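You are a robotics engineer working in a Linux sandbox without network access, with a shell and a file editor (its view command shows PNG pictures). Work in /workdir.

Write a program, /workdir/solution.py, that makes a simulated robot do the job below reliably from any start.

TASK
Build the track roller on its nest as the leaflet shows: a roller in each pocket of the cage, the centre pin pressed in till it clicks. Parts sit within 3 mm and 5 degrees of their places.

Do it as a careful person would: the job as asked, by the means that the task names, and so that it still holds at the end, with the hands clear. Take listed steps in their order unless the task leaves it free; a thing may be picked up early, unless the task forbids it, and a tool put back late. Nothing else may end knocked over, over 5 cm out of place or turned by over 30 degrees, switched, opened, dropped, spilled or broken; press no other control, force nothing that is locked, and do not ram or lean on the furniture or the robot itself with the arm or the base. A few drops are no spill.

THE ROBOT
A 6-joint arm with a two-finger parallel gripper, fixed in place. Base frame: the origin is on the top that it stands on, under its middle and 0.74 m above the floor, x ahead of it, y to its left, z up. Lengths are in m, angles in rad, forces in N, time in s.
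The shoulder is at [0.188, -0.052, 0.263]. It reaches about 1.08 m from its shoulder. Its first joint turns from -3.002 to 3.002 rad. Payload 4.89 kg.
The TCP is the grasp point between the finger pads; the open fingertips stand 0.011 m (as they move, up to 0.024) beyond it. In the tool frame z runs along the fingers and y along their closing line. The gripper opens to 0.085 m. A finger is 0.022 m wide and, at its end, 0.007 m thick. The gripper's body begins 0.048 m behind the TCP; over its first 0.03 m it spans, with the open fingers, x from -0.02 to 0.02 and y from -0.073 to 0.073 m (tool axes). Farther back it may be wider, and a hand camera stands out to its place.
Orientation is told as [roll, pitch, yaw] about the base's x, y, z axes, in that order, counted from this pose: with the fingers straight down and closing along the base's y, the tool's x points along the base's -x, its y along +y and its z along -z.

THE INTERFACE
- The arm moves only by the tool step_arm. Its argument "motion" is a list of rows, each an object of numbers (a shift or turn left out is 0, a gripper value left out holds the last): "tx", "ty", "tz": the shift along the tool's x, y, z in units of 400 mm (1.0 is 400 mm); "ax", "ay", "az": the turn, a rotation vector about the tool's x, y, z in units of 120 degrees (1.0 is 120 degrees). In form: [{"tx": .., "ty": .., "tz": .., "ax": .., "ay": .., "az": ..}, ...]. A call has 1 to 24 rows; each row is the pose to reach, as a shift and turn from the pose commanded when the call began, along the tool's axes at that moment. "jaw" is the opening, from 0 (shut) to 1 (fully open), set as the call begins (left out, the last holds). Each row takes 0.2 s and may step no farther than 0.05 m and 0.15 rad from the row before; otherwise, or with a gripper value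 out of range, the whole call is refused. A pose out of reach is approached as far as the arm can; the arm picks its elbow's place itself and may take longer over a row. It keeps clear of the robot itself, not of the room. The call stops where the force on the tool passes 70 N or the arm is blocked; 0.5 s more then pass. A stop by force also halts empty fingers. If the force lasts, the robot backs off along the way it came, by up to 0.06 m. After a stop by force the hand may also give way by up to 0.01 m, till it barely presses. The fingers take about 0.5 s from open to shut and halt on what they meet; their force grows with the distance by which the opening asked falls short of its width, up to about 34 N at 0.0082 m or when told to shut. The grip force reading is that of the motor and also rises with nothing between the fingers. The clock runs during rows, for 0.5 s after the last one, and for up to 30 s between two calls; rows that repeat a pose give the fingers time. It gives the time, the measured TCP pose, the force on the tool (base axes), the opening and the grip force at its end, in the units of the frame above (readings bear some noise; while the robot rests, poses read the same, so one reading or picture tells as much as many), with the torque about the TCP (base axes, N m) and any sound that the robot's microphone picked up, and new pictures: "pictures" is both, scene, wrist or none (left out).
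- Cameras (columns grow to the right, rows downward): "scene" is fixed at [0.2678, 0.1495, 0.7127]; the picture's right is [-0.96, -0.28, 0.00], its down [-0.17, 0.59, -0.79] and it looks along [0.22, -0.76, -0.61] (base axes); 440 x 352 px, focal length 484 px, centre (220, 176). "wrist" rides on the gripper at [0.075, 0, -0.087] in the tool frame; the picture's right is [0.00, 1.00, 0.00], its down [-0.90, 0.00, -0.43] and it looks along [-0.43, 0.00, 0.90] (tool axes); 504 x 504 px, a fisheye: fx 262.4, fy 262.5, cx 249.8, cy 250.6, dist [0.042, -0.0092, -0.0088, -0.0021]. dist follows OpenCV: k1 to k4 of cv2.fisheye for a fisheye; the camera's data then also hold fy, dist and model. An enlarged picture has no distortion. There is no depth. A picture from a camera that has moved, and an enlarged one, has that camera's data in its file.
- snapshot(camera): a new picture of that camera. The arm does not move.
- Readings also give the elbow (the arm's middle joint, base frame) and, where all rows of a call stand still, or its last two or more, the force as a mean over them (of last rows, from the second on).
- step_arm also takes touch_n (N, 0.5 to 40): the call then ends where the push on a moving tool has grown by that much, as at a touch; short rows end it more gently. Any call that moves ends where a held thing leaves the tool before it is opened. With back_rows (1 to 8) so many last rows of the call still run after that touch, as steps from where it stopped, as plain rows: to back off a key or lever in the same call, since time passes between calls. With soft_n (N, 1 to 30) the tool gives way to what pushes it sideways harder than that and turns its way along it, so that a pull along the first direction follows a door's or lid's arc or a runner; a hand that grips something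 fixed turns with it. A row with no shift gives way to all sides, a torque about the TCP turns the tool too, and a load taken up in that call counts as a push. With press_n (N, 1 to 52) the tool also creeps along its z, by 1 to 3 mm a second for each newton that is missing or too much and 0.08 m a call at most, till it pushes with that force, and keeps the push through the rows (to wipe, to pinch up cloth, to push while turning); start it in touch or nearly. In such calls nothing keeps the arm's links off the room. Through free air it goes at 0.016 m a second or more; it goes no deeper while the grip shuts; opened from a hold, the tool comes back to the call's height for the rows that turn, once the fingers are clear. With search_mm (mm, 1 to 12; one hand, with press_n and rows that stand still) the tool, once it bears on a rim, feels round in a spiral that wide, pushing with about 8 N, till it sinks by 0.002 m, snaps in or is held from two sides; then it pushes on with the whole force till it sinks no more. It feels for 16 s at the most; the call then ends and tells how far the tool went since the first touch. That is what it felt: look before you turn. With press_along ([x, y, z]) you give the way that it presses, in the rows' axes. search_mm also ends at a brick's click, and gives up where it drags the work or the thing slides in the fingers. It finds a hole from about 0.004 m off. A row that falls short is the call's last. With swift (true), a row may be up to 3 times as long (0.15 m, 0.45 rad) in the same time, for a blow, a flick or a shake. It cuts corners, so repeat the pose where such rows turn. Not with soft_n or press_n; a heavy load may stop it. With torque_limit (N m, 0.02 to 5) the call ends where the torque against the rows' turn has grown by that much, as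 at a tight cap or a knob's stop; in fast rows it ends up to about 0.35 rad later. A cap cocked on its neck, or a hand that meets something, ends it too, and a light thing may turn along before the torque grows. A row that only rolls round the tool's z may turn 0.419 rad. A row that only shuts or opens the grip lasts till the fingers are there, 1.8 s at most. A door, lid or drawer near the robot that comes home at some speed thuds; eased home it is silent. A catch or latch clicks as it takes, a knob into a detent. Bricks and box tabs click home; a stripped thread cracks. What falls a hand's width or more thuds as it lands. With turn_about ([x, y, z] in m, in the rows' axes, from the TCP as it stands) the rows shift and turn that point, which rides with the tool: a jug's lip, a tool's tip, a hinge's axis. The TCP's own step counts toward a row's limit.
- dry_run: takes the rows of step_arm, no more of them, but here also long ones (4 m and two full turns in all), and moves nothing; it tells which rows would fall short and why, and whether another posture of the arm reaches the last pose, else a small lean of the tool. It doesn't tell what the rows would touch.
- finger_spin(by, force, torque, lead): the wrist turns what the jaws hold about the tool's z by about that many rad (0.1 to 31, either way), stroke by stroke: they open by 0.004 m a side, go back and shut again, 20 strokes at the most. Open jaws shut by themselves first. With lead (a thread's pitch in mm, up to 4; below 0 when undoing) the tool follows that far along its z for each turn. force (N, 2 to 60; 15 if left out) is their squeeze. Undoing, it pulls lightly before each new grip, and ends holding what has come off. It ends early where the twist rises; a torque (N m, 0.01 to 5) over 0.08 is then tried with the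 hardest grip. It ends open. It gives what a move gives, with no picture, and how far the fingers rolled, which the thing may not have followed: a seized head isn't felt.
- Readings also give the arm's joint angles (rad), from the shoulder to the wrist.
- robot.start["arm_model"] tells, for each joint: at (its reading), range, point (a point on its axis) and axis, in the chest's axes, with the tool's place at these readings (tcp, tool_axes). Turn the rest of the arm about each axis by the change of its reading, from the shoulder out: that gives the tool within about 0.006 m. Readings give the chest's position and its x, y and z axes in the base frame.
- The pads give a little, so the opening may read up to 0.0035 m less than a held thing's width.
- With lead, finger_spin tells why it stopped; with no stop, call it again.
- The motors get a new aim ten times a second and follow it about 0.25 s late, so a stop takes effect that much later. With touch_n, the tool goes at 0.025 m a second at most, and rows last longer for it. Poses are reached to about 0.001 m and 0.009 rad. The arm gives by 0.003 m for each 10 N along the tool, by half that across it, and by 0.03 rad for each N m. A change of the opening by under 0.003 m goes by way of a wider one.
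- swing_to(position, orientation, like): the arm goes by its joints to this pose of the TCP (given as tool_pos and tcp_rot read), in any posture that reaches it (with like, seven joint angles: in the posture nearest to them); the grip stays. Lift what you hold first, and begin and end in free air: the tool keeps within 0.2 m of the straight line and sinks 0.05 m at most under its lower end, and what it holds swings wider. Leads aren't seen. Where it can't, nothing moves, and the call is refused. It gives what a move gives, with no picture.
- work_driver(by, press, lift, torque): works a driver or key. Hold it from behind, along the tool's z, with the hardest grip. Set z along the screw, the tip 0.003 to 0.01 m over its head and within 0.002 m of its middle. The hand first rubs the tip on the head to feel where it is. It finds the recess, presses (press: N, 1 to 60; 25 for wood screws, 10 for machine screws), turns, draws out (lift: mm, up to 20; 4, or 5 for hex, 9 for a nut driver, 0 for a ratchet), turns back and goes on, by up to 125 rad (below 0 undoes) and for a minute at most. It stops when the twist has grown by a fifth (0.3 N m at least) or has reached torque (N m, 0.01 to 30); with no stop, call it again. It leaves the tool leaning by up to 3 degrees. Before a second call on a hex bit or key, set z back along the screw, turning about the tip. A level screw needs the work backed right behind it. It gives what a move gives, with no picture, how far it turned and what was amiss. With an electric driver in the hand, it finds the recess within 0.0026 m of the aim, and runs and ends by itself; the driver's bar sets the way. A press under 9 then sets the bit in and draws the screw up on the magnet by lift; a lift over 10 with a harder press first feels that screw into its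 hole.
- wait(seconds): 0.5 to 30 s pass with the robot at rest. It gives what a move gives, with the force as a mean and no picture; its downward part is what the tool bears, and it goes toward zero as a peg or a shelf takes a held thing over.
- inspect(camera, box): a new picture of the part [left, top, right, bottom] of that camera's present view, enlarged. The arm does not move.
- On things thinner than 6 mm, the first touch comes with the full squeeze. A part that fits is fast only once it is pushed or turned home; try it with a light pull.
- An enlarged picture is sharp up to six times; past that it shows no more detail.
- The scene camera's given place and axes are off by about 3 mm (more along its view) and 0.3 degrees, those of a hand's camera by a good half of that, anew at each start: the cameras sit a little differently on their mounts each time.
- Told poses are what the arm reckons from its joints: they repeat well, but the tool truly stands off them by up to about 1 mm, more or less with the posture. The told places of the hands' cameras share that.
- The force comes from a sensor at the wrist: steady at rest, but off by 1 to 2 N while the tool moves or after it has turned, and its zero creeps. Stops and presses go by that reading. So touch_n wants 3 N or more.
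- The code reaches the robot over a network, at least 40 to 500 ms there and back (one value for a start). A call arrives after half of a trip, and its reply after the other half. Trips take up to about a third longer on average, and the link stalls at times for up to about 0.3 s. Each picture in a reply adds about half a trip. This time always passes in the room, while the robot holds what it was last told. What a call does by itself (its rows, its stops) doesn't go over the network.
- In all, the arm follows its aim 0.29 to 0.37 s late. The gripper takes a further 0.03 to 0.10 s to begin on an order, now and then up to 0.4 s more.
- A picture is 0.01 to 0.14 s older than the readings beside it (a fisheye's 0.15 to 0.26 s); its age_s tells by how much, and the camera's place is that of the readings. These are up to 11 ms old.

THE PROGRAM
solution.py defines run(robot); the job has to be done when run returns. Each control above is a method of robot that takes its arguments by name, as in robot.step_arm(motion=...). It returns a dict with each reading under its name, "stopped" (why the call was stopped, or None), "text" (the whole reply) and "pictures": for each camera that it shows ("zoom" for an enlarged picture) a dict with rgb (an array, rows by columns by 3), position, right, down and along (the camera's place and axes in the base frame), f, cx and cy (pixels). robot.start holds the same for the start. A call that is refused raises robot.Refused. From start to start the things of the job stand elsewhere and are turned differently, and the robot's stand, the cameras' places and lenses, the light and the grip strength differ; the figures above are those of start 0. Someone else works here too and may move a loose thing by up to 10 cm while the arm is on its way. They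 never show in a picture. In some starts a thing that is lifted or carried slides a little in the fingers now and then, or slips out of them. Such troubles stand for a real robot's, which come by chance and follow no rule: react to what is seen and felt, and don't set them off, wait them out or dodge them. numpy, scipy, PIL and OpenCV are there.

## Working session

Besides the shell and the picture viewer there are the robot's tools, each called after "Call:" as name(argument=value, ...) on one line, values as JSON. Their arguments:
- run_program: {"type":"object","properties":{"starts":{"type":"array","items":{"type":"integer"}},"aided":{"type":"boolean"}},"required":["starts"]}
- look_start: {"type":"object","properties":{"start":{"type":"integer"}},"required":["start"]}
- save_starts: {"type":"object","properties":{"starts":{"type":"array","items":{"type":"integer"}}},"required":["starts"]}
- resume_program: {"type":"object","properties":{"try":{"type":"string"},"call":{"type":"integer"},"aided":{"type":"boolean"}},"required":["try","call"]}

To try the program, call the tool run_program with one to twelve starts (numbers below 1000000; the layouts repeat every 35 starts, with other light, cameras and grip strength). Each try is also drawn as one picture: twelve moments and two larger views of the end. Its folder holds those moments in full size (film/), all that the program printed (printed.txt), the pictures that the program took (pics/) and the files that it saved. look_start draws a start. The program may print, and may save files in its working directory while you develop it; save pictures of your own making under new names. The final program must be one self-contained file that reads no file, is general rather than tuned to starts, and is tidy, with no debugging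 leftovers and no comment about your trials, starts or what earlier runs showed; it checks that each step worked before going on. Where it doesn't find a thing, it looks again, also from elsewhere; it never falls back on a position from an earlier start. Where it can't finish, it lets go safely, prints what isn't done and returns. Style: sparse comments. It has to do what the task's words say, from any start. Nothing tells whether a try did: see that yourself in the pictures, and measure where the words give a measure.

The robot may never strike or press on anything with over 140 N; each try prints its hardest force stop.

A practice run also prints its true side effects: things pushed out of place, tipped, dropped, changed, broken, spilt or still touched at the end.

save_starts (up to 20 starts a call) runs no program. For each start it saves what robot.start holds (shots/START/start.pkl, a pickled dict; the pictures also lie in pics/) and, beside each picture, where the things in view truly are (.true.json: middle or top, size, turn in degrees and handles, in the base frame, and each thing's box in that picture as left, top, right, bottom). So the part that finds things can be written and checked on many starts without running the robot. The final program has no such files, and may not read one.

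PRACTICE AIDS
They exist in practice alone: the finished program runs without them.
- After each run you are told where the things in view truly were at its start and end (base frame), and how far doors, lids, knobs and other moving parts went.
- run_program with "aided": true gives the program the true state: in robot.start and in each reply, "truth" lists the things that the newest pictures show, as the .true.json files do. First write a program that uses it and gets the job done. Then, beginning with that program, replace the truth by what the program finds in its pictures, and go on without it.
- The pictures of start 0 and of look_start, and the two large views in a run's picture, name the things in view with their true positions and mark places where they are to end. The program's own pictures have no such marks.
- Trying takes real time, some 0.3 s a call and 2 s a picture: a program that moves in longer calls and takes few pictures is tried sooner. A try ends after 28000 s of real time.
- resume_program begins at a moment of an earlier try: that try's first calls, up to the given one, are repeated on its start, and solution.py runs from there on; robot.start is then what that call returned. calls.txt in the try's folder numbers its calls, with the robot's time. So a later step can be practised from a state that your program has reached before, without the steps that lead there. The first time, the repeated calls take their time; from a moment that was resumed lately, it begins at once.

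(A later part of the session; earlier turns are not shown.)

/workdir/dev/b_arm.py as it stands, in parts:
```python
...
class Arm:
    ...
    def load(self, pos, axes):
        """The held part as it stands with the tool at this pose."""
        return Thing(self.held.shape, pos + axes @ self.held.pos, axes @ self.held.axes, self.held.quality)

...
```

View /workdir/tmp/a.png

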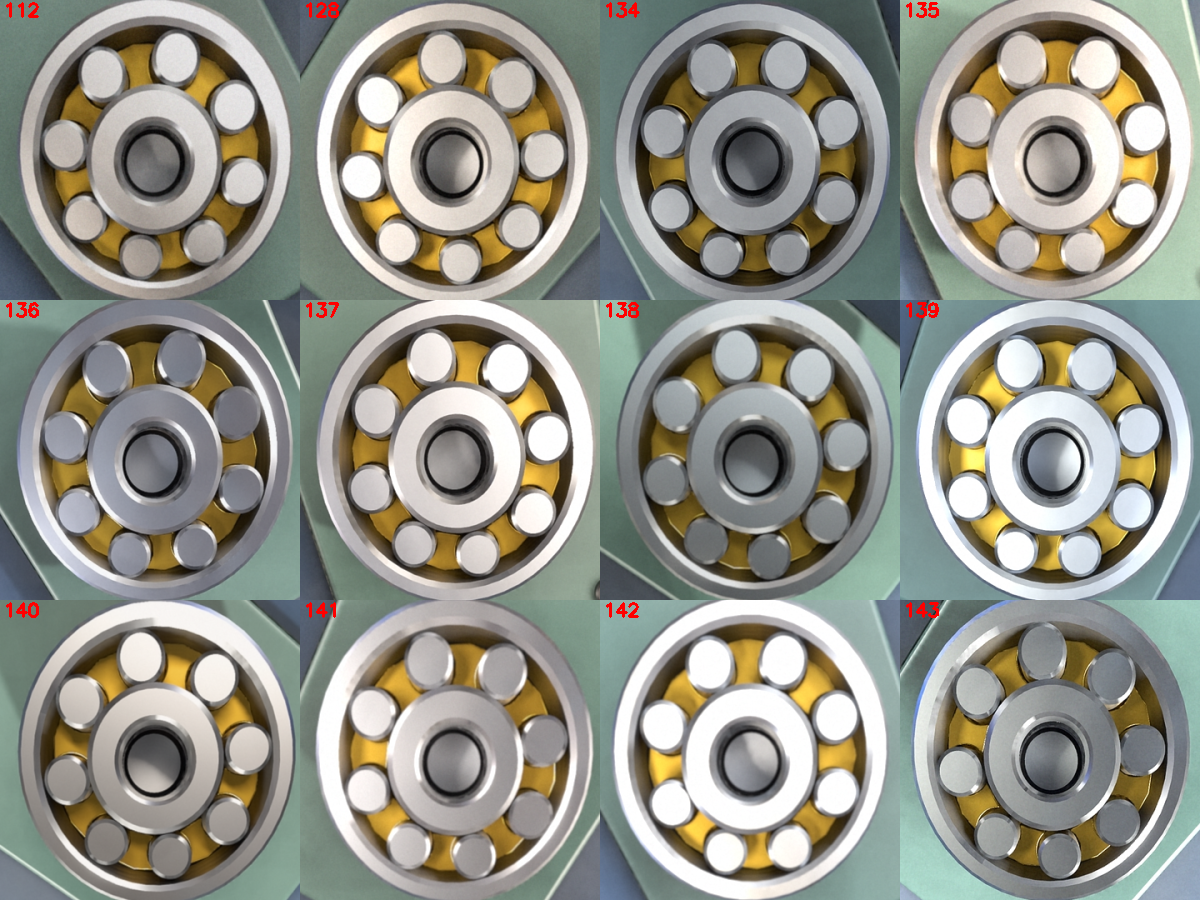

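```bash
cd /workdir && cat tmp/chk.py; cat tmp/seq.py; ls runs | tail -15; ls runs/039_start134; for s in 138 141 139 142 134; do echo == $s; cat runs/039_start$s/printed.txt; done
```

```text
import sys, glob, json, cv2, numpy as np
run, starts = sys.argv[1], sys.argv[2:]
rows=[]
for s in starts:
    fs=sorted(glob.glob(f'runs/{run}_start{s}/pics/*_zoom.png'), key=lambda f:int(f.split('/')[-1].split('_')[0]))
    J=[json.load(open(f[:-3]+'json')) for f in fs]
    c=np.array(J[-1]['position'])[:2]
    tops=[f for f,j in zip(fs,J) if np.linalg.norm(np.array(j['position'])[:2]-c)<0.004 and j['position'][2]<0.245]
    def brass(f):
        im=cv2.resize(cv2.imread(f),(200,200),interpolation=cv2.INTER_AREA).astype(float)
        y,x=np.mgrid[:200,:200]; r=np.hypot(x-100,(y-108)/1.1)
        return ((im[...,2]>1.5*im[...,0]+5)&(r>35)&(r<50)).sum()
    f=[f for f in tops if brass(f)>150][-1]
    im=cv2.resize(cv2.imread(f),(420,420),interpolation=cv2.INTER_AREA)[75:375,60:360].copy()
    cv2.putText(im,s,(3,16),0,0.6,(0,0,255),2)
    rows.append(im)
while len(rows)%4: rows.append(rows[0]*0)
cv2.imwrite('tmp/a.png',np.vstack([np.hstack(rows[i:i+4]) for i in range(0,len(rows),4)]))
import sys, glob, cv2, numpy as np
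rows=[]; N=8; S=190
for a in sys.argv[1:]:
    run,s,k=a.split(':'); k=int(k)
    fs=sorted(glob.glob(f'runs/{run}_start{s}/pics/*_zoom.png'), key=lambda f:int(f.split('/')[-1].split('_')[0]))
    ims=[]
    for i in range(k,k+N):
        im=cv2.resize(cv2.imread(fs[i]),(S,S),interpolation=cv2.INTER_AREA) if i<len(fs) else np.zeros((S,S,3),np.uint8)
        cv2.putText(im,f'{s}:{i}',(3,14),0,0.5,(0,0,255),1); ims.append(im)
    rows.append(np.hstack(ims))
cv2.imwrite('tmp/a.png',np.vstack(rows))
036_start133
037_start116
038_start112
039_start112
039_start128
039_start134
039_start135
039_start136
039_start137
039_start138
039_start139
039_start140
039_start141
039_start142
039_start143
calls.txt
film
film.png
pics
printed.txt
solution.py
== 138
With 0 of 14 parts fitted, the centre pin is not where it was.
The track roller is built and its centre pin has clicked home.
== 141
With 7 of 14 parts fitted, the roller is not where it was.
The track roller is built and its centre pin has clicked home.
== 139
With 0 of 14 parts fitted, the fingers missed the roller cage.
The track roller is built and its centre pin has clicked home.
== 142
With 0 of 14 parts fitted, the fingers missed the flat side plate.
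The track roller is built and its centre pin has clicked home.
== 134
With 11 of 14 parts fitted, the outer ring slipped out.
The track roller is built and its centre pin has clicked home.
```

```bash
cd /workdir && python3 tmp/seq.py 039:139:8 039:139:16 039:139:24 039:142:8 039:142:16 039:142:24
```

```text
(no output)
```

View /workdir/tmp/a.png

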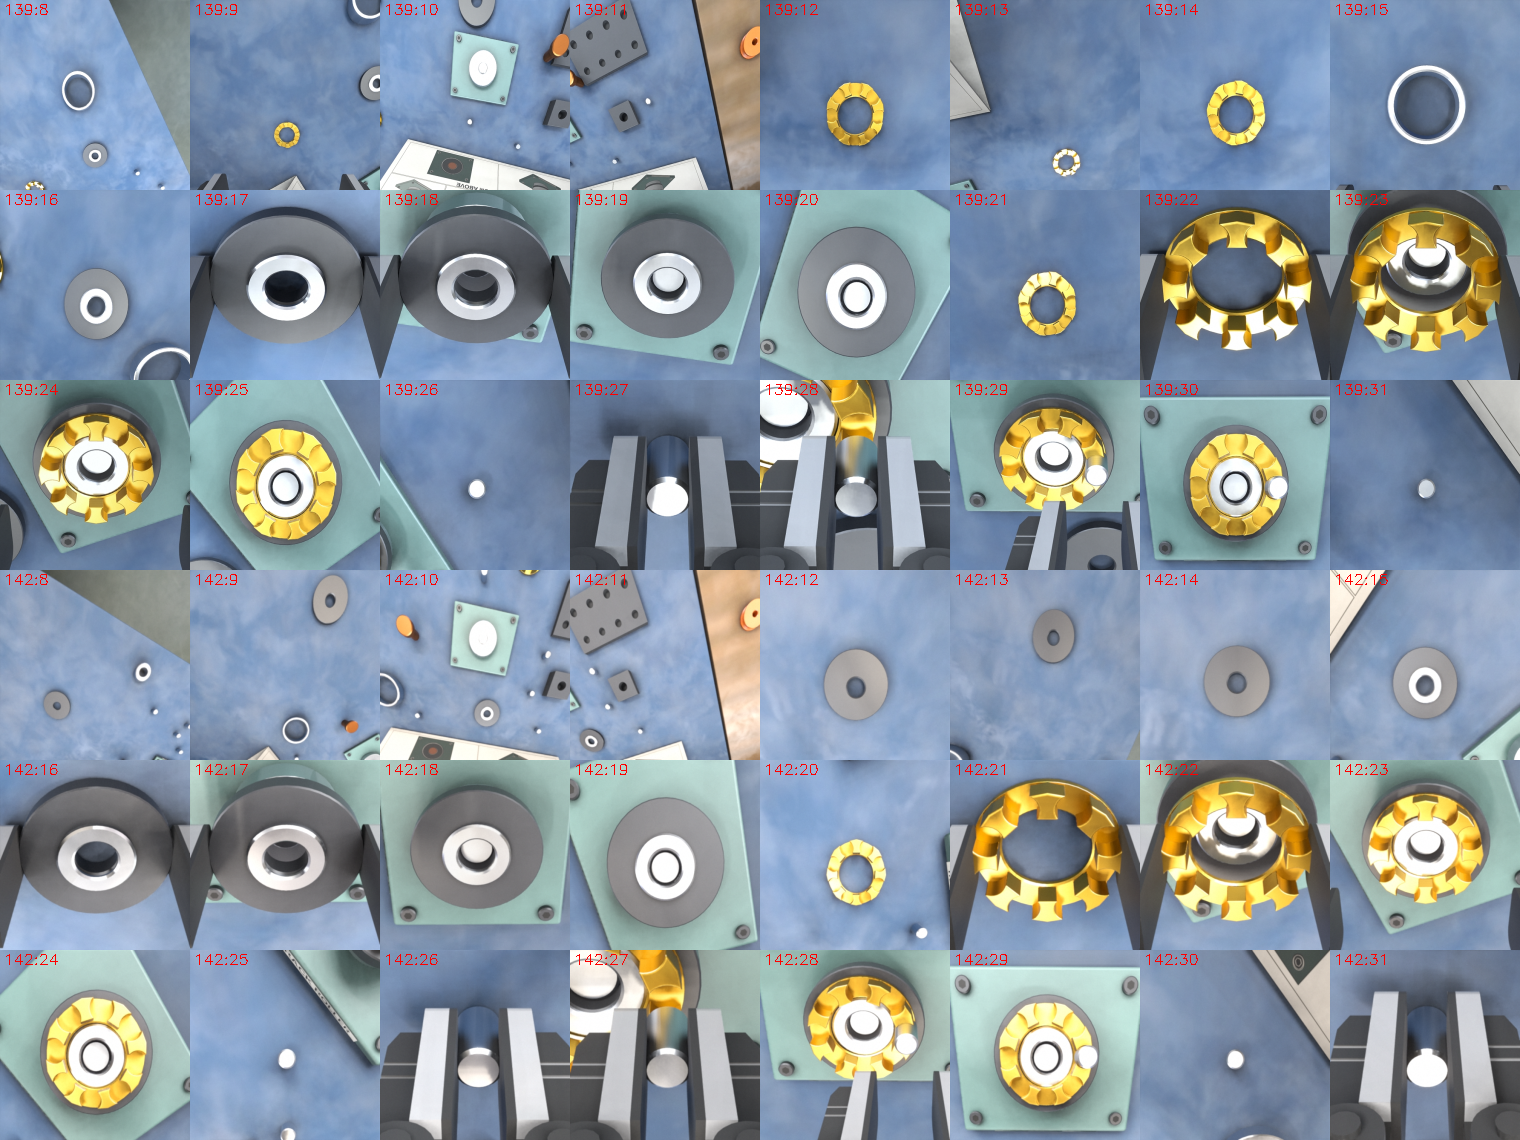

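View /workdir/runs/039_start134/film.png

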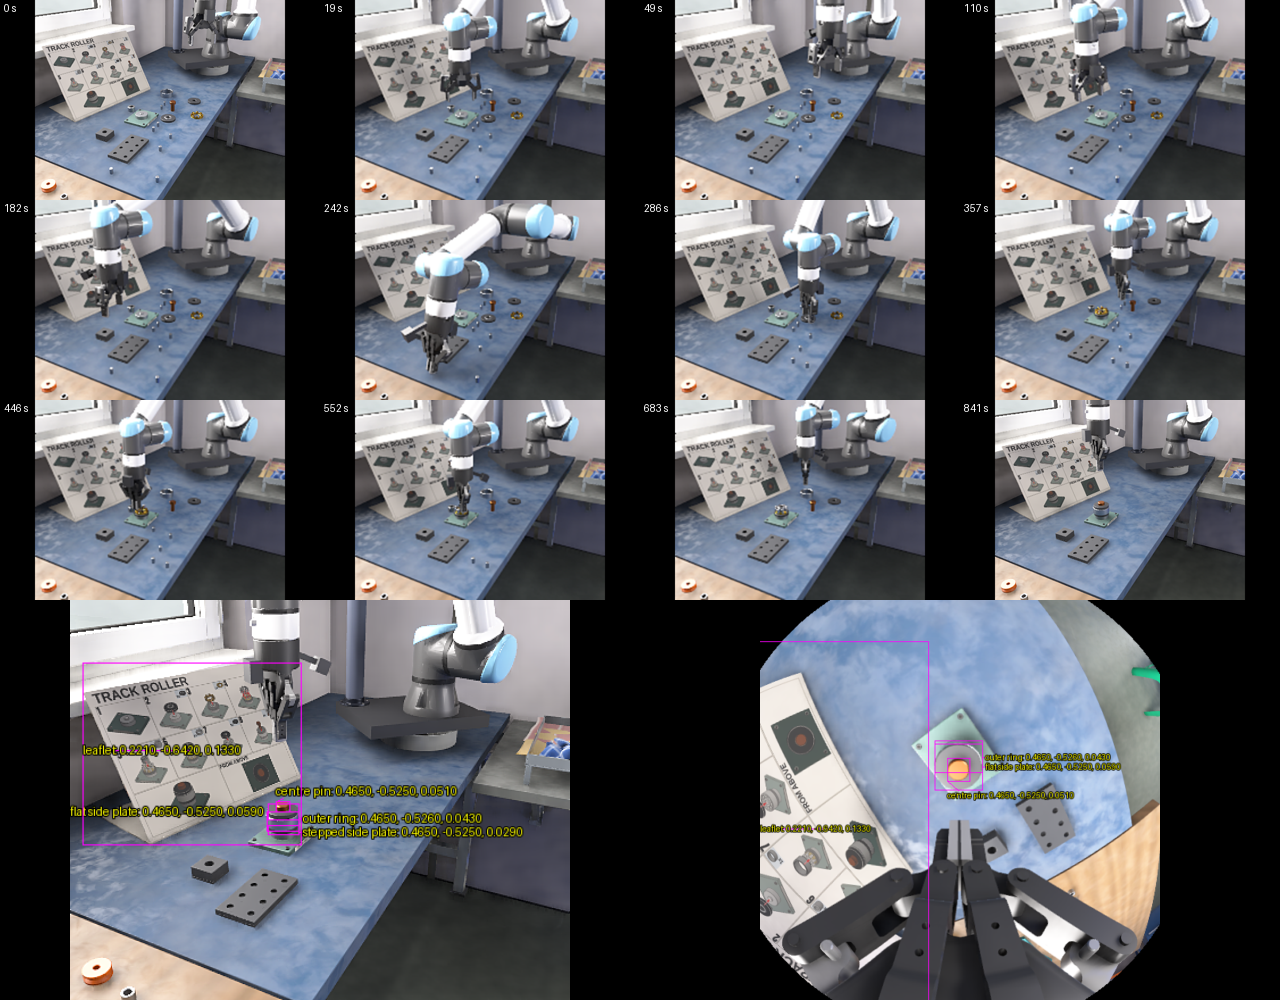

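```bash
cd /workdir && python3 - <<'E'
import json,glob
for s in [134]+list(range(144,156)):
    l=s%35
    out=None
    for d in (l,l+35):
        for f in glob.glob(f'shots/{d}/pics/*.true.json'):
            j=json.load(open(f))
            it=j if isinstance(j,list) else j.get('things',j)
            for t in it:
                if 'leaflet' in json.dumps(t): out=t
    print(s,l,json.dumps(out)[:160])
E
```

```text
134 29 {"name": "leaflet", "centre": [0.221, -0.641, 0.133], "size": [0.42, 0.193, 0.265], "yaw": 122.0, "tilt": 0, "foot_top_z": [0.0, 0.265], "box": [0, 86, 161, 249
144 4 null
145 5 null
146 6 null
147 7 null
148 8 null
149 9 null
150 10 {"name": "leaflet", "centre": [0.757, -0.189, 0.133], "size": [0.42, 0.193, 0.265], "yaw": -49.0, "tilt": 0, "foot_top_z": [0.0, 0.265], "box": [251, 9, 440, 21
151 11 null
152 12 null
153 13 null
154 14 null
155 15 null
```

Call:
run_program(starts=[144,145,146,147,148,149,150,151,152,153,154,155], aided=false)

```text
start 144: the program ran to its end; ended at 590 s after 348 calls; force stops 0; side effects: none; picture: runs/040_start144/film.png
truly, at the start (base frame, m): stepped side plate middle [0.404, -0.349, 0.005], turned 10.0 degrees; roller cage middle [0.455, -0.479, 0.005], turned 138.0 degrees; inner ring middle [0.567, -0.258, 0.01], turned -133.0 degrees; outer ring middle [0.71, -0.343, 0.011], turned 119.0 degrees; flat side plate middle [0.511, -0.542, 0.004], turned 149.0 degrees; bearing roller middle [0.757, -0.444, 0.009], turned -47.0 degrees; bearing roller middle [0.689, -0.579, 0.009], turned -32.0 degrees; bearing roller middle [0.867, -0.661, 0.009], turned 174.0 degrees; bearing roller middle [0.936, -0.558, 0.009], turned -38.0 degrees; bearing roller middle [0.547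, -0.602, 0.009], turned 153.0 degrees; bearing roller middle [0.632, -0.702, 0.009], turned -127.0 degrees; bearing roller middle [0.843, -0.526, 0.009], turned -146.0 degrees; bearing roller middle [0.601, -0.335, 0.009], turned -132.0 degrees; centre pin middle [0.768, -0.493, 0.022], turned 12.0 degrees; leaflet middle [0.449, -0.748, 0.133], turned 137.0 degrees
truly, at the end (base frame, m): stepped side plate middle [0.607, -0.525, 0.029], turned 145.0 degrees; outer ring middle [0.607, -0.525, 0.043], turned 164.0 degrees; flat side plate middle [0.607, -0.525, 0.059], turned -166.0 degrees; centre pin middle [0.607, -0.525, 0.051], turned 57.0 degrees; leaflet middle [0.449, -0.748, 0.133], turned 137.0 degrees
The track roller is built and its centre pin has clicked home.

start 145: the program ran to its end; ended at 641 s after 313 calls; force stops 0; side effects: none; picture: runs/040_start145/film.png
truly, at the start (base frame, m): stepped side plate middle [0.908, -0.069, 0.005], turned 3.0 degrees; roller cage middle [0.955, 0.085, 0.005], turned 150.0 degrees; inner ring middle [0.806, 0.179, 0.01], turned 174.0 degrees; outer ring middle [0.778, -0.024, 0.011], turned -28.0 degrees; flat side plate middle [0.88, 0.188, 0.004], turned -48.0 degrees; bearing roller middle [0.726, -0.113, 0.009], turned -123.0 degrees; bearing roller middle [0.705, -0.042, 0.009], turned -10.0 degrees; bearing roller middle [0.464, 0.036, 0.009], turned 116.0 degrees; bearing roller middle [0.884, 0.116, 0.009], turned -130.0 degrees; bearing roller middle [0.663, -0.021, 0.009], turned -122.0 degrees; bearing roller middle [0.676, 0.012, 0.009], turned 162.0 degrees; bearing roller middle [0.761, 0.19, 0.009], turned -88.0 degrees; bearing roller middle [0.842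, 0.099, 0.009], turned -145.0 degrees; centre pin middle [0.655, -0.095, 0.022], turned -61.0 degrees; spacer sleeve middle [0.319, 0.052, 0.006], turned 0.0 degrees; spacer sleeve middle [0.271, 0.052, 0.006], turned 0.0 degrees
truly, at the end (base frame, m): stepped side plate middle [0.75, 0.092, 0.029], turned -41.0 degrees; outer ring middle [0.749, 0.092, 0.043], turned 16.0 degrees; flat side plate middle [0.75, 0.092, 0.059], turned -4.0 degrees; centre pin middle [0.75, 0.092, 0.051], turned -16.0 degrees; leaflet middle [0.72, 0.355, 0.133], turned 2.0 degrees
The track roller is built and its centre pin has clicked home.

start 146: the program ran to its end; ended at 565 s after 337 calls; force stops 0; side effects: none; picture: runs/040_start146/film.png
truly, at the start (base frame, m): stepped side plate middle [0.626, -0.393, 0.005], turned 110.0 degrees; roller cage middle [0.689, -0.563, 0.005], turned -55.0 degrees; inner ring middle [0.629, -0.493, 0.01], turned -54.0 degrees; outer ring middle [0.835, -0.41, 0.011], turned -173.0 degrees; flat side plate middle [0.739, -0.287, 0.004], turned 179.0 degrees; bearing roller middle [0.614, -0.119, 0.009], turned -73.0 degrees; bearing roller middle [0.551, -0.365, 0.009], turned 150.0 degrees; bearing roller middle [0.431, -0.087, 0.009], turned 141.0 degrees; bearing roller middle [0.459, -0.107, 0.009], turned -66.0 degrees; bearing roller middle [0.535, -0.2, 0.009], turned 115.0 degrees; bearing roller middle [0.486, -0.317, 0.009], turned 164.0 degrees; bearing roller middle [0.382, -0.04, 0.009], turned -13.0 degrees; bearing roller middle [0.43, -0.366, 0.009], turned 61.0 degrees; centre pin middle [0.443, -0.028, 0.022], turned 142.0 degrees; belt pulley middle [0.316, 0.062, 0.007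], turned -45.0 degrees; spacer sleeve middle [0.262, 0.023, 0.006], turned -45.0 degrees
truly, at the end (base frame, m): stepped side plate middle [0.595, -0.253, 0.029], turned 155.0 degrees; outer ring middle [0.595, -0.254, 0.043], turned -83.0 degrees; flat side plate middle [0.595, -0.254, 0.059], turned 179.0 degrees; centre pin middle [0.595, -0.253, 0.051], turned 142.0 degrees; leaflet middle [0.752, -0.009, 0.133], turned -33.0 degrees
With 8 of 14 parts fitted, the roller slipped out.
With 10 of 14 parts fitted, the fingers missed the inner ring.
The track roller is built and its centre pin has clicked home.

start 147: the program ran to its end; ended at 560 s after 316 calls; force stops 0; side effects: none; picture: runs/040_start147/film.png
truly, at the start (base frame, m): stepped side plate middle [1.061, 0.074, 0.005], turned 172.0 degrees; roller cage middle [0.816, 0.082, 0.005], turned -167.0 degrees; inner ring middle [0.808, 0.206, 0.01], turned 124.0 degrees; outer ring middle [0.713, 0.238, 0.011], turned -83.0 degrees; flat side plate middle [0.713, -0.009, 0.004], turned -81.0 degrees; bearing roller middle [0.549, 0.141, 0.009], turned 176.0 degrees; bearing roller middle [0.723, 0.06, 0.009], turned 78.0 degrees; bearing roller middle [0.608, -0.001, 0.009], turned 95.0 degrees; bearing roller middle [0.41, 0.003, 0.009], turned -50.0 degrees; bearing roller middle [0.767, -0.012, 0.009], turned -175.0 degrees; bearing roller middle [0.823, 0.138, 0.009], turned -139.0 degrees; bearing roller middle [0.449, 0.169, 0.009], turned 105.0 degrees; bearing roller middle [0.59, 0.166, 0.009], turned -106.0 degrees; centre pin middle [0.65, 0.199, 0.022], turned -81.0 degrees; belt pulley middle [0.28, 0.167, 0.007], turned 0.0 degrees; spacer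 sleeve middle [0.269, 0.102, 0.006], turned 0.0 degrees
truly, at the end (base frame, m): stepped side plate middle [0.7, 0.142, 0.029], turned 127.0 degrees; outer ring middle [0.699, 0.142, 0.043], turned -128.0 degrees; flat side plate middle [0.699, 0.142, 0.059], turned -36.0 degrees; centre pin middle [0.7, 0.142, 0.051], turned -81.0 degrees; leaflet middle [0.774, 0.385, 0.133], turned 1.0 degrees
The track roller is built and its centre pin has clicked home.

start 148: the program ran to its end; ended at 594 s after 318 calls; force stops 0; side effects: none; picture: runs/040_start148/film.png
truly, at the start (base frame, m): stepped side plate middle [0.584, -0.372, 0.005], turned 108.0 degrees; roller cage middle [0.692, -0.584, 0.005], turned 172.0 degrees; inner ring middle [0.817, -0.557, 0.01], turned -124.0 degrees; outer ring middle [0.783, -0.496, 0.011], turned -45.0 degrees; flat side plate middle [0.7, -0.45, 0.004], turned -166.0 degrees; bearing roller middle [0.5, -0.315, 0.009], turned -29.0 degrees; bearing roller middle [0.473, -0.14, 0.009], turned 110.0 degrees; bearing roller middle [0.779, -0.419, 0.009], turned 3.0 degrees; bearing roller middle [0.704, -0.255, 0.009], turned -57.0 degrees; bearing roller middle [0.498, -0.393, 0.009], turned 120.0 degrees; bearing roller middle [0.683, -0.209, 0.009], turned -51.0 degrees; bearing roller middle [0.667, -0.152, 0.009], turned 174.0 degrees; bearing roller middle [0.587, -0.267, 0.009], turned 57.0 degrees; centre pin middle [0.758, -0.292, 0.022], turned 155.0 degrees; end cap middle [0.433, 0.129, 0.007], turned -45.0 degrees; nylon roller middle [0.392, 0.064, 0.01], turned -45.0 degrees
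truly, at the end (base frame, m): stepped side plate middle [0.666, -0.324, 0.029], turned -117.0 degrees; outer ring middle [0.667, -0.323, 0.043], turned 45.0 degrees; flat side plate middle [0.667, -0.324, 0.059], turned -166.0 degrees; centre pin middle [0.666, -0.324, 0.051], turned 155.0 degrees; leaflet middle [0.884, -0.136, 0.133], turned -57.0 degrees
With 0 of 14 parts fitted, the centre pin is not where it was.
The track roller is built and its centre pin has clicked home.

start 149: the program ran to its end; ended at 545 s after 323 calls; force stops 0; side effects: none; picture: runs/040_start149/film.png
truly, at the start (base frame, m): stepped side plate middle [0.542, -0.454, 0.005], turned 136.0 degrees; roller cage middle [0.608, -0.416, 0.005], turned 34.0 degrees; inner ring middle [0.634, -0.244, 0.01], turned 94.0 degrees; outer ring middle [0.848, -0.606, 0.011], turned -150.0 degrees; flat side plate middle [0.749, -0.556, 0.004], turned 56.0 degrees; bearing roller middle [0.572, -0.348, 0.009], turned -42.0 degrees; bearing roller middle [0.505, -0.362, 0.009], turned 10.0 degrees; bearing roller middle [0.73, -0.475, 0.009], turned 136.0 degrees; bearing roller middle [0.842, -0.384, 0.009], turned 116.0 degrees; bearing roller middle [0.731, -0.436, 0.009], turned 27.0 degrees; bearing roller middle [0.73, -0.267, 0.009], turned -121.0 degrees; bearing roller middle [0.52, -0.091, 0.009], turned -9.0 degrees; bearing roller middle [0.584, -0.122, 0.009], turned -114.0 degrees; centre pin middle [0.401, -0.317, 0.022], turned 77.0 degrees
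truly, at the end (base frame, m): stepped side plate middle [0.666, -0.324, 0.029], turned -89.0 degrees; outer ring middle [0.667, -0.323, 0.043], turned -60.0 degrees; flat side plate middle [0.666, -0.324, 0.059], turned 146.0 degrees; centre pin middle [0.666, -0.324, 0.051], turned 167.0 degrees; leaflet middle [0.769, -0.088, 0.133], turned -40.0 degrees
With 0 of 14 parts fitted, the roller is not where it was.
The track roller is built and its centre pin has clicked home.

start 150: the program ran to its end; ended at 643 s after 316 calls; force stops 0; side effects: none; picture: runs/040_start150/film.png
truly, at the start (base frame, m): stepped side plate middle [0.651, -0.608, 0.005], turned -108.0 degrees; roller cage middle [0.666, -0.325, 0.005], turned 65.0 degrees; inner ring middle [0.488, -0.48, 0.01], turned 37.0 degrees; outer ring middle [0.748, -0.505, 0.011], turned 87.0 degrees; flat side plate middle [0.583, -0.282, 0.004], turned -83.0 degrees; bearing roller middle [0.432, -0.468, 0.009], turned -160.0 degrees; bearing roller middle [0.462, -0.207, 0.009], turned -68.0 degrees; bearing roller middle [0.534, -0.355, 0.009], turned 64.0 degrees; bearing roller middle [0.314, -0.305, 0.009], turned 7.0 degrees; bearing roller middle [0.472, -0.555, 0.009], turned 143.0 degrees; bearing roller middle [0.367, -0.372, 0.009], turned -95.0 degrees; bearing roller middle [0.467, -0.265, 0.009], turned -45.0 degrees; bearing roller middle [0.68, -0.434, 0.009], turned -70.0 degrees; centre pin middle [0.526, -0.449, 0.022], turned -168.0 degrees; leaflet middle [0.757, -0.189, 0.133], turned -49.0 degrees; belt pulley middle [0.316, -0.08, 0.007], turned -45.0 degrees
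truly, at the end (base frame, m): stepped side plate middle [0.596, -0.395, 0.029], turned -64.0 degrees; outer ring middle [0.595, -0.394, 0.043], turned 128.0 degrees; flat side plate middle [0.596, -0.395, 0.059], turned -38.0 degrees; centre pin middle [0.596, -0.395, 0.051], turned -123.0 degrees; leaflet middle [0.757, -0.189, 0.133], turned -49.0 degrees
With 11 of 14 parts fitted, the outer ring is not where it was.
The track roller is built and its centre pin has clicked home.

start 151: the program ran to its end; ended at 740 s after 373 calls; force stops 0; side effects: none; picture: runs/040_start151/film.png
truly, at the start (base frame, m): stepped side plate middle [0.584, -0.573, 0.005], turned -42.0 degrees; roller cage middle [0.362, -0.361, 0.005], turned -77.0 degrees; inner ring middle [0.346, -0.643, 0.01], turned -135.0 degrees; outer ring middle [0.26, -0.527, 0.011], turned -6.0 degrees; flat side plate middle [0.441, -0.424, 0.004], turned -83.0 degrees; bearing roller middle [0.52, -0.538, 0.009], turned 81.0 degrees; bearing roller middle [0.564, -0.501, 0.009], turned -166.0 degrees; bearing roller middle [0.515, -0.405, 0.009], turned 179.0 degrees; bearing roller middle [0.479, -0.499, 0.009], turned 161.0 degrees; bearing roller middle [0.6, -0.476, 0.009], turned -105.0 degrees; bearing roller middle [0.409, -0.533, 0.009], turned -95.0 degrees; bearing roller middle [0.567, -0.82, 0.009], turned 107.0 degrees; bearing roller middle [0.528, -0.437, 0.009], turned -132.0 degrees; centre pin middle [0.642, -0.751, 0.022], turned -169.0 degrees; leaflet middle [0.259, -0.802, 0.133], turned 145.0 degrees
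truly, at the end (base frame, m): outer ring middle [0.466, -0.595, 0.043], turned 84.0 degrees; flat side plate middle [0.466, -0.596, 0.059], turned -82.0 degrees; centre pin middle [0.466, -0.595, 0.051], turned -124.0 degrees; leaflet middle [0.259, -0.802, 0.133], turned 145.0 degrees
The track roller is built and its centre pin has clicked home.

start 152: the program ran to its end; ended at 618 s after 335 calls; force stops 0; side effects: none; picture: runs/040_start152/film.png
truly, at the start (base frame, m): stepped side plate middle [0.604, -0.345, 0.005], turned -73.0 degrees; roller cage middle [0.77, -0.609, 0.005], turned 161.0 degrees; inner ring middle [0.392, -0.483, 0.01], turned 124.0 degrees; outer ring middle [0.606, -0.706, 0.011], turned 152.0 degrees; flat side plate middle [0.505, -0.619, 0.004], turned -82.0 degrees; bearing roller middle [0.474, -0.54, 0.009], turned -132.0 degrees; bearing roller middle [0.323, -0.428, 0.009], turned 177.0 degrees; bearing roller middle [0.436, -0.539, 0.009], turned 171.0 degrees; bearing roller middle [0.461, -0.464, 0.009], turned 60.0 degrees; bearing roller middle [0.672, -0.538, 0.009], turned -54.0 degrees; bearing roller middle [0.327, -0.391, 0.009], turned -148.0 degrees; bearing roller middle [0.683, -0.619, 0.009], turned -146.0 degrees; bearing roller middle [0.699, -0.472, 0.009], turned 113.0 degrees; centre pin middle [0.45, -0.238, 0.022], turned 134.0 degrees; leaflet middle [0.84, -0.323, 0.133], turned -42.0 degrees; belt pulley middle [0.316, -0.151, 0.007], turned -45.0 degrees
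truly, at the end (base frame, m): stepped side plate middle [0.595, -0.465, 0.029], turned -28.0 degrees; outer ring middle [0.595, -0.465, 0.043], turned -118.0 degrees; flat side plate middle [0.595, -0.465, 0.059], turned -81.0 degrees; centre pin middle [0.595, -0.465, 0.051], turned -136.0 degrees; leaflet middle [0.84, -0.323, 0.133], turned -42.0 degrees
The track roller is built and its centre pin has clicked home.

start 153: the program ran to its end; ended at 643 s after 365 calls; force stops 0; side effects: none; picture: runs/040_start153/film.png
truly, at the start (base frame, m): stepped side plate middle [0.694, -0.583, 0.005], turned 51.0 degrees; roller cage middle [0.767, -0.651, 0.005], turned 82.0 degrees; inner ring middle [0.601, -0.666, 0.01], turned -37.0 degrees; outer ring middle [0.784, -0.502, 0.011], turned 156.0 degrees; flat side plate middle [0.531, -0.543, 0.004], turned 178.0 degrees; bearing roller middle [0.424, -0.44, 0.009], turned -155.0 degrees; bearing roller middle [0.348, -0.42, 0.009], turned 147.0 degrees; bearing roller middle [0.466, -0.463, 0.009], turned -175.0 degrees; bearing roller middle [0.547, -0.318, 0.009], turned 38.0 degrees; bearing roller middle [0.765, -0.413, 0.009], turned -12.0 degrees; bearing roller middle [0.63, -0.297, 0.009], turned -23.0 degrees; centre pin middle [0.629, -0.522, 0.022], turned -136.0 degrees
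truly, at the end (base frame, m): outer ring middle [0.595, -0.395, 0.043], turned -160.0 degrees; flat side plate middle [0.595, -0.395, 0.059], turned -136.0 degrees; centre pin middle [0.596, -0.395, 0.051], turned -91.0 degrees; leaflet middle [0.847, -0.269, 0.133], turned -42.0 degrees
With 0 of 14 parts fitted, the roller cage slipped out.
With 10 of 14 parts fitted, the inner ring slipped out.
With 10 of 14 parts fitted, the inner ring slipped out.
The track roller is built and its centre pin has clicked home.

start 154: the program ran to its end; ended at 662 s after 368 calls; force stops 0; side effects: none; picture: runs/040_start154/film.png
truly, at the start (base frame, m): stepped side plate middle [0.87, -0.624, 0.005], turned -89.0 degrees; roller cage middle [0.678, -0.648, 0.005], turned 150.0 degrees; inner ring middle [0.659, -0.236, 0.01], turned -37.0 degrees; outer ring middle [0.553, -0.486, 0.011], turned 111.0 degrees; flat side plate middle [0.591, -0.34, 0.004], turned 35.0 degrees; bearing roller middle [0.498, -0.162, 0.009], turned -150.0 degrees; bearing roller middle [0.418, -0.37, 0.009], turned -146.0 degrees; bearing roller middle [0.726, -0.543, 0.009], turned -59.0 degrees; bearing roller middle [0.39, -0.344, 0.009], turned -65.0 degrees; bearing roller middle [0.56, -0.139, 0.009], turned -106.0 degrees; bearing roller middle [0.47, -0.434, 0.009], turned -20.0 degrees; bearing roller middle [0.761, -0.396, 0.009], turned 69.0 degrees; bearing roller middle [0.674, -0.56, 0.009], turned -15.0 degrees; centre pin middle [0.74, -0.436, 0.022], turned -7.0 degrees; end cap middle [0.433, 0.058, 0.007], turned -45.0 degrees; nylon roller middle [0.392, -0.007, 0.01], turned -45.0 degrees
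truly, at the end (base frame, m): stepped side plate middle [0.666, -0.395, 0.029], turned -44.0 degrees; outer ring middle [0.665, -0.395, 0.043], turned 156.0 degrees; flat side plate middle [0.666, -0.395, 0.059], turned 35.0 degrees; centre pin middle [0.666, -0.395, 0.051], turned 17.0 degrees; leaflet middle [0.875, -0.229, 0.133], turned -38.0 degrees
With 4 of 14 parts fitted, the roller slid in the fingers.
With 5 of 14 parts fitted, the roller slipped out.
With 13 of 14 parts fitted, the centre pin slipped out.
The track roller is built and its centre pin has clicked home.

start 155: the program ran to its end; ended at 620 s after 336 calls; force stops 0; side effects: none; picture: runs/040_start155/film.png
truly, at the start (base frame, m): stepped side plate middle [0.737, -0.555, 0.005], turned -172.0 degrees; roller cage middle [0.987, -0.461, 0.005], turned 24.0 degrees; inner ring middle [0.519, -0.381, 0.01], turned -158.0 degrees; outer ring middle [0.622, -0.441, 0.011], turned -135.0 degrees; flat side plate middle [0.749, -0.435, 0.004], turned 33.0 degrees; bearing roller middle [0.588, -0.376, 0.009], turned 165.0 degrees; bearing roller middle [0.487, -0.09, 0.009], turned 176.0 degrees; bearing roller middle [0.55, -0.329, 0.009], turned -130.0 degrees; bearing roller middle [0.582, -0.111, 0.009], turned 92.0 degrees; bearing roller middle [0.738, -0.258, 0.009], turned -52.0 degrees; bearing roller middle [0.797, -0.376, 0.009], turned 47.0 degrees; bearing roller middle [0.508, -0.315, 0.009], turned 175.0 degrees; bearing roller middle [0.472, -0.411, 0.009], turned 136.0 degrees; centre pin middle [0.544, -0.165, 0.022], turned 106.0 degrees; leaflet middle [0.81, -0.104, 0.133], turned -50.0 degrees; end cap middle [0.433, 0.129, 0.007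], turned -45.0 degrees
truly, at the end (base frame, m): outer ring middle [0.666, -0.324, 0.043], turned -89.0 degrees; flat side plate middle [0.666, -0.324, 0.059], turned 78.0 degrees; centre pin middle [0.666, -0.324, 0.051], turned 151.0 degrees; leaflet middle [0.81, -0.104, 0.133], turned -50.0 degrees
With 1 of 14 parts fitted, the fingers missed the roller cage.
The track roller is built and its centre pin has clicked home.
```

```bash
cd /workdir && python3 tmp/chk.py 040 144 145 146 147 148 149 150 151 152 153 154 155 && ls runs/040_start145/film && python3 - <<'E'
import cv2,glob,numpy as np
rows=[]
for s in (145,146,147,148,149,153,154,155):
    fs=sorted(glob.glob(f'runs/040_start{s}/film/*'))
    fs=[f for f in fs if f.endswith(('png','jpg'))]
    sh=cv2.imread(fs[0]).shape
    same=[f for f in fs if cv2.imread(f).shape==sh]
    a=cv2.resize(cv2.imread(same[0]),(380,304));b=cv2.resize(cv2.imread(same[min(11,len(same)-1)]),(380,304))
    cv2.putText(a,f'{s} first',(3,16),0,0.6,(0,0,255),2);cv2.putText(b,'last',(3,16),0,0.6,(0,0,255),2)
    rows.append(np.hstack([a,b]))
cv2.imwrite('tmp/b.png',np.vstack([np.hstack(rows[i:i+2]) for i in range(0,8,2)]))
E
```

```text
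00_0s.png
01_13s.png
02_59s.png
03_90s.png
04_117s.png
05_150s.png
06_214s.png
07_270s.png
08_338s.png
09_419s.png
10_577s.png
11_641s.png
```

View /workdir/tmp/a.png

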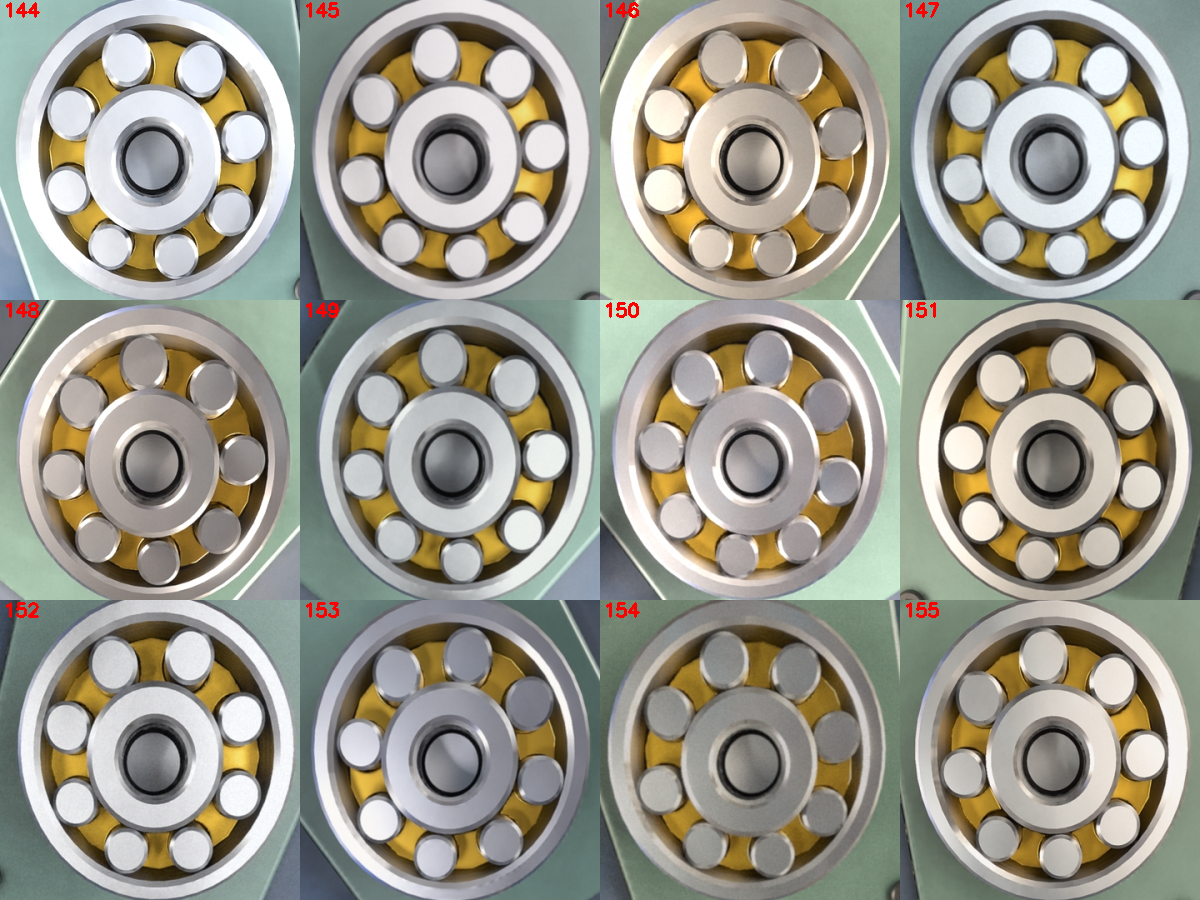

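View /workdir/tmp/b.png

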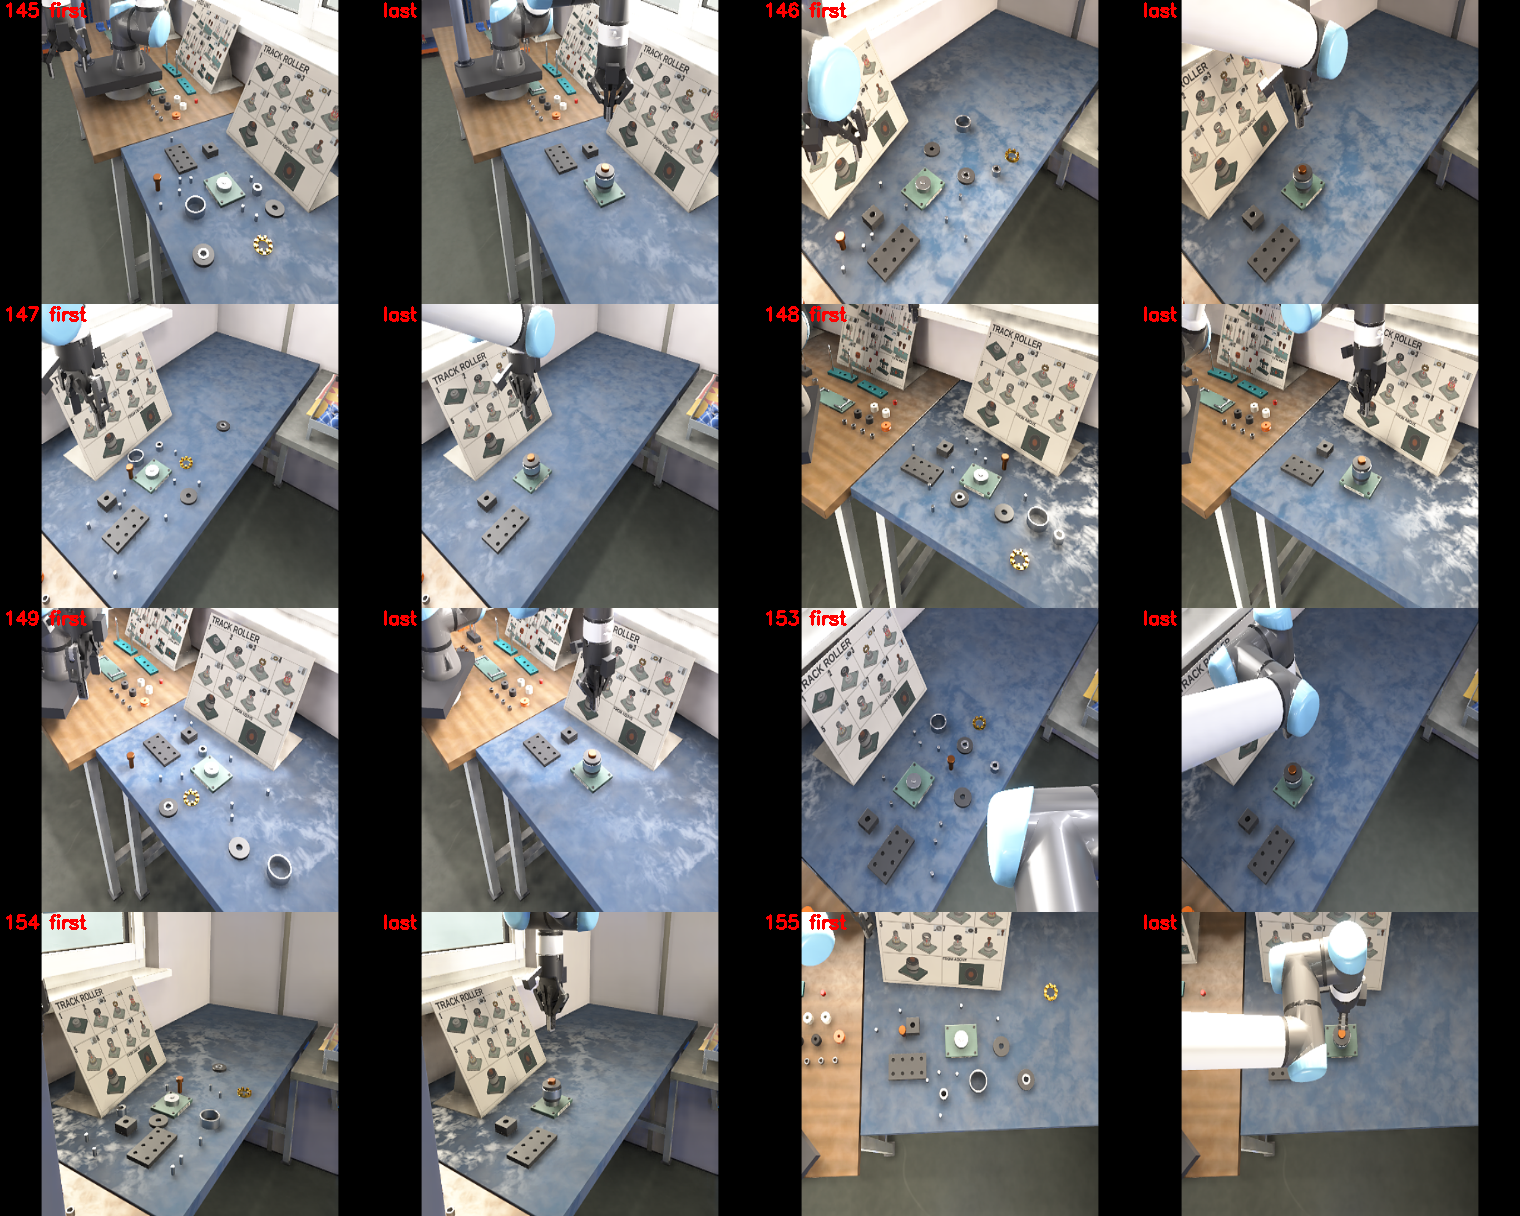

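```bash
cd /workdir && md5sum solution.py runs/040_start155/solution.py runs/039_start134/solution.py && for k in "slipped out" "slid in" "fingers missed" "not where it was" "clicked home"; do echo "$k: $(cat runs/039_start*/printed.txt runs/040_start*/printed.txt | grep -c "$k")"; done; cat runs/039_start*/printed.txt runs/040_start*/printed.txt | grep -v -e "slipped out" -e "slid in" -e "fingers missed" -e "not where it was" -e "clicked home"; grep -n -e "truth" -e "open(" -e "imwrite" -e "pickle" solution.py
```

```text
e9e4e40a6279b99e0e54ddcae6846b2e  solution.py
e9e4e40a6279b99e0e54ddcae6846b2e  runs/040_start155/solution.py
e9e4e40a6279b99e0e54ddcae6846b2e  runs/039_start134/solution.py
slipped out: 9
slid in: 1
fingers missed: 4
not where it was: 5
clicked home: 24
```

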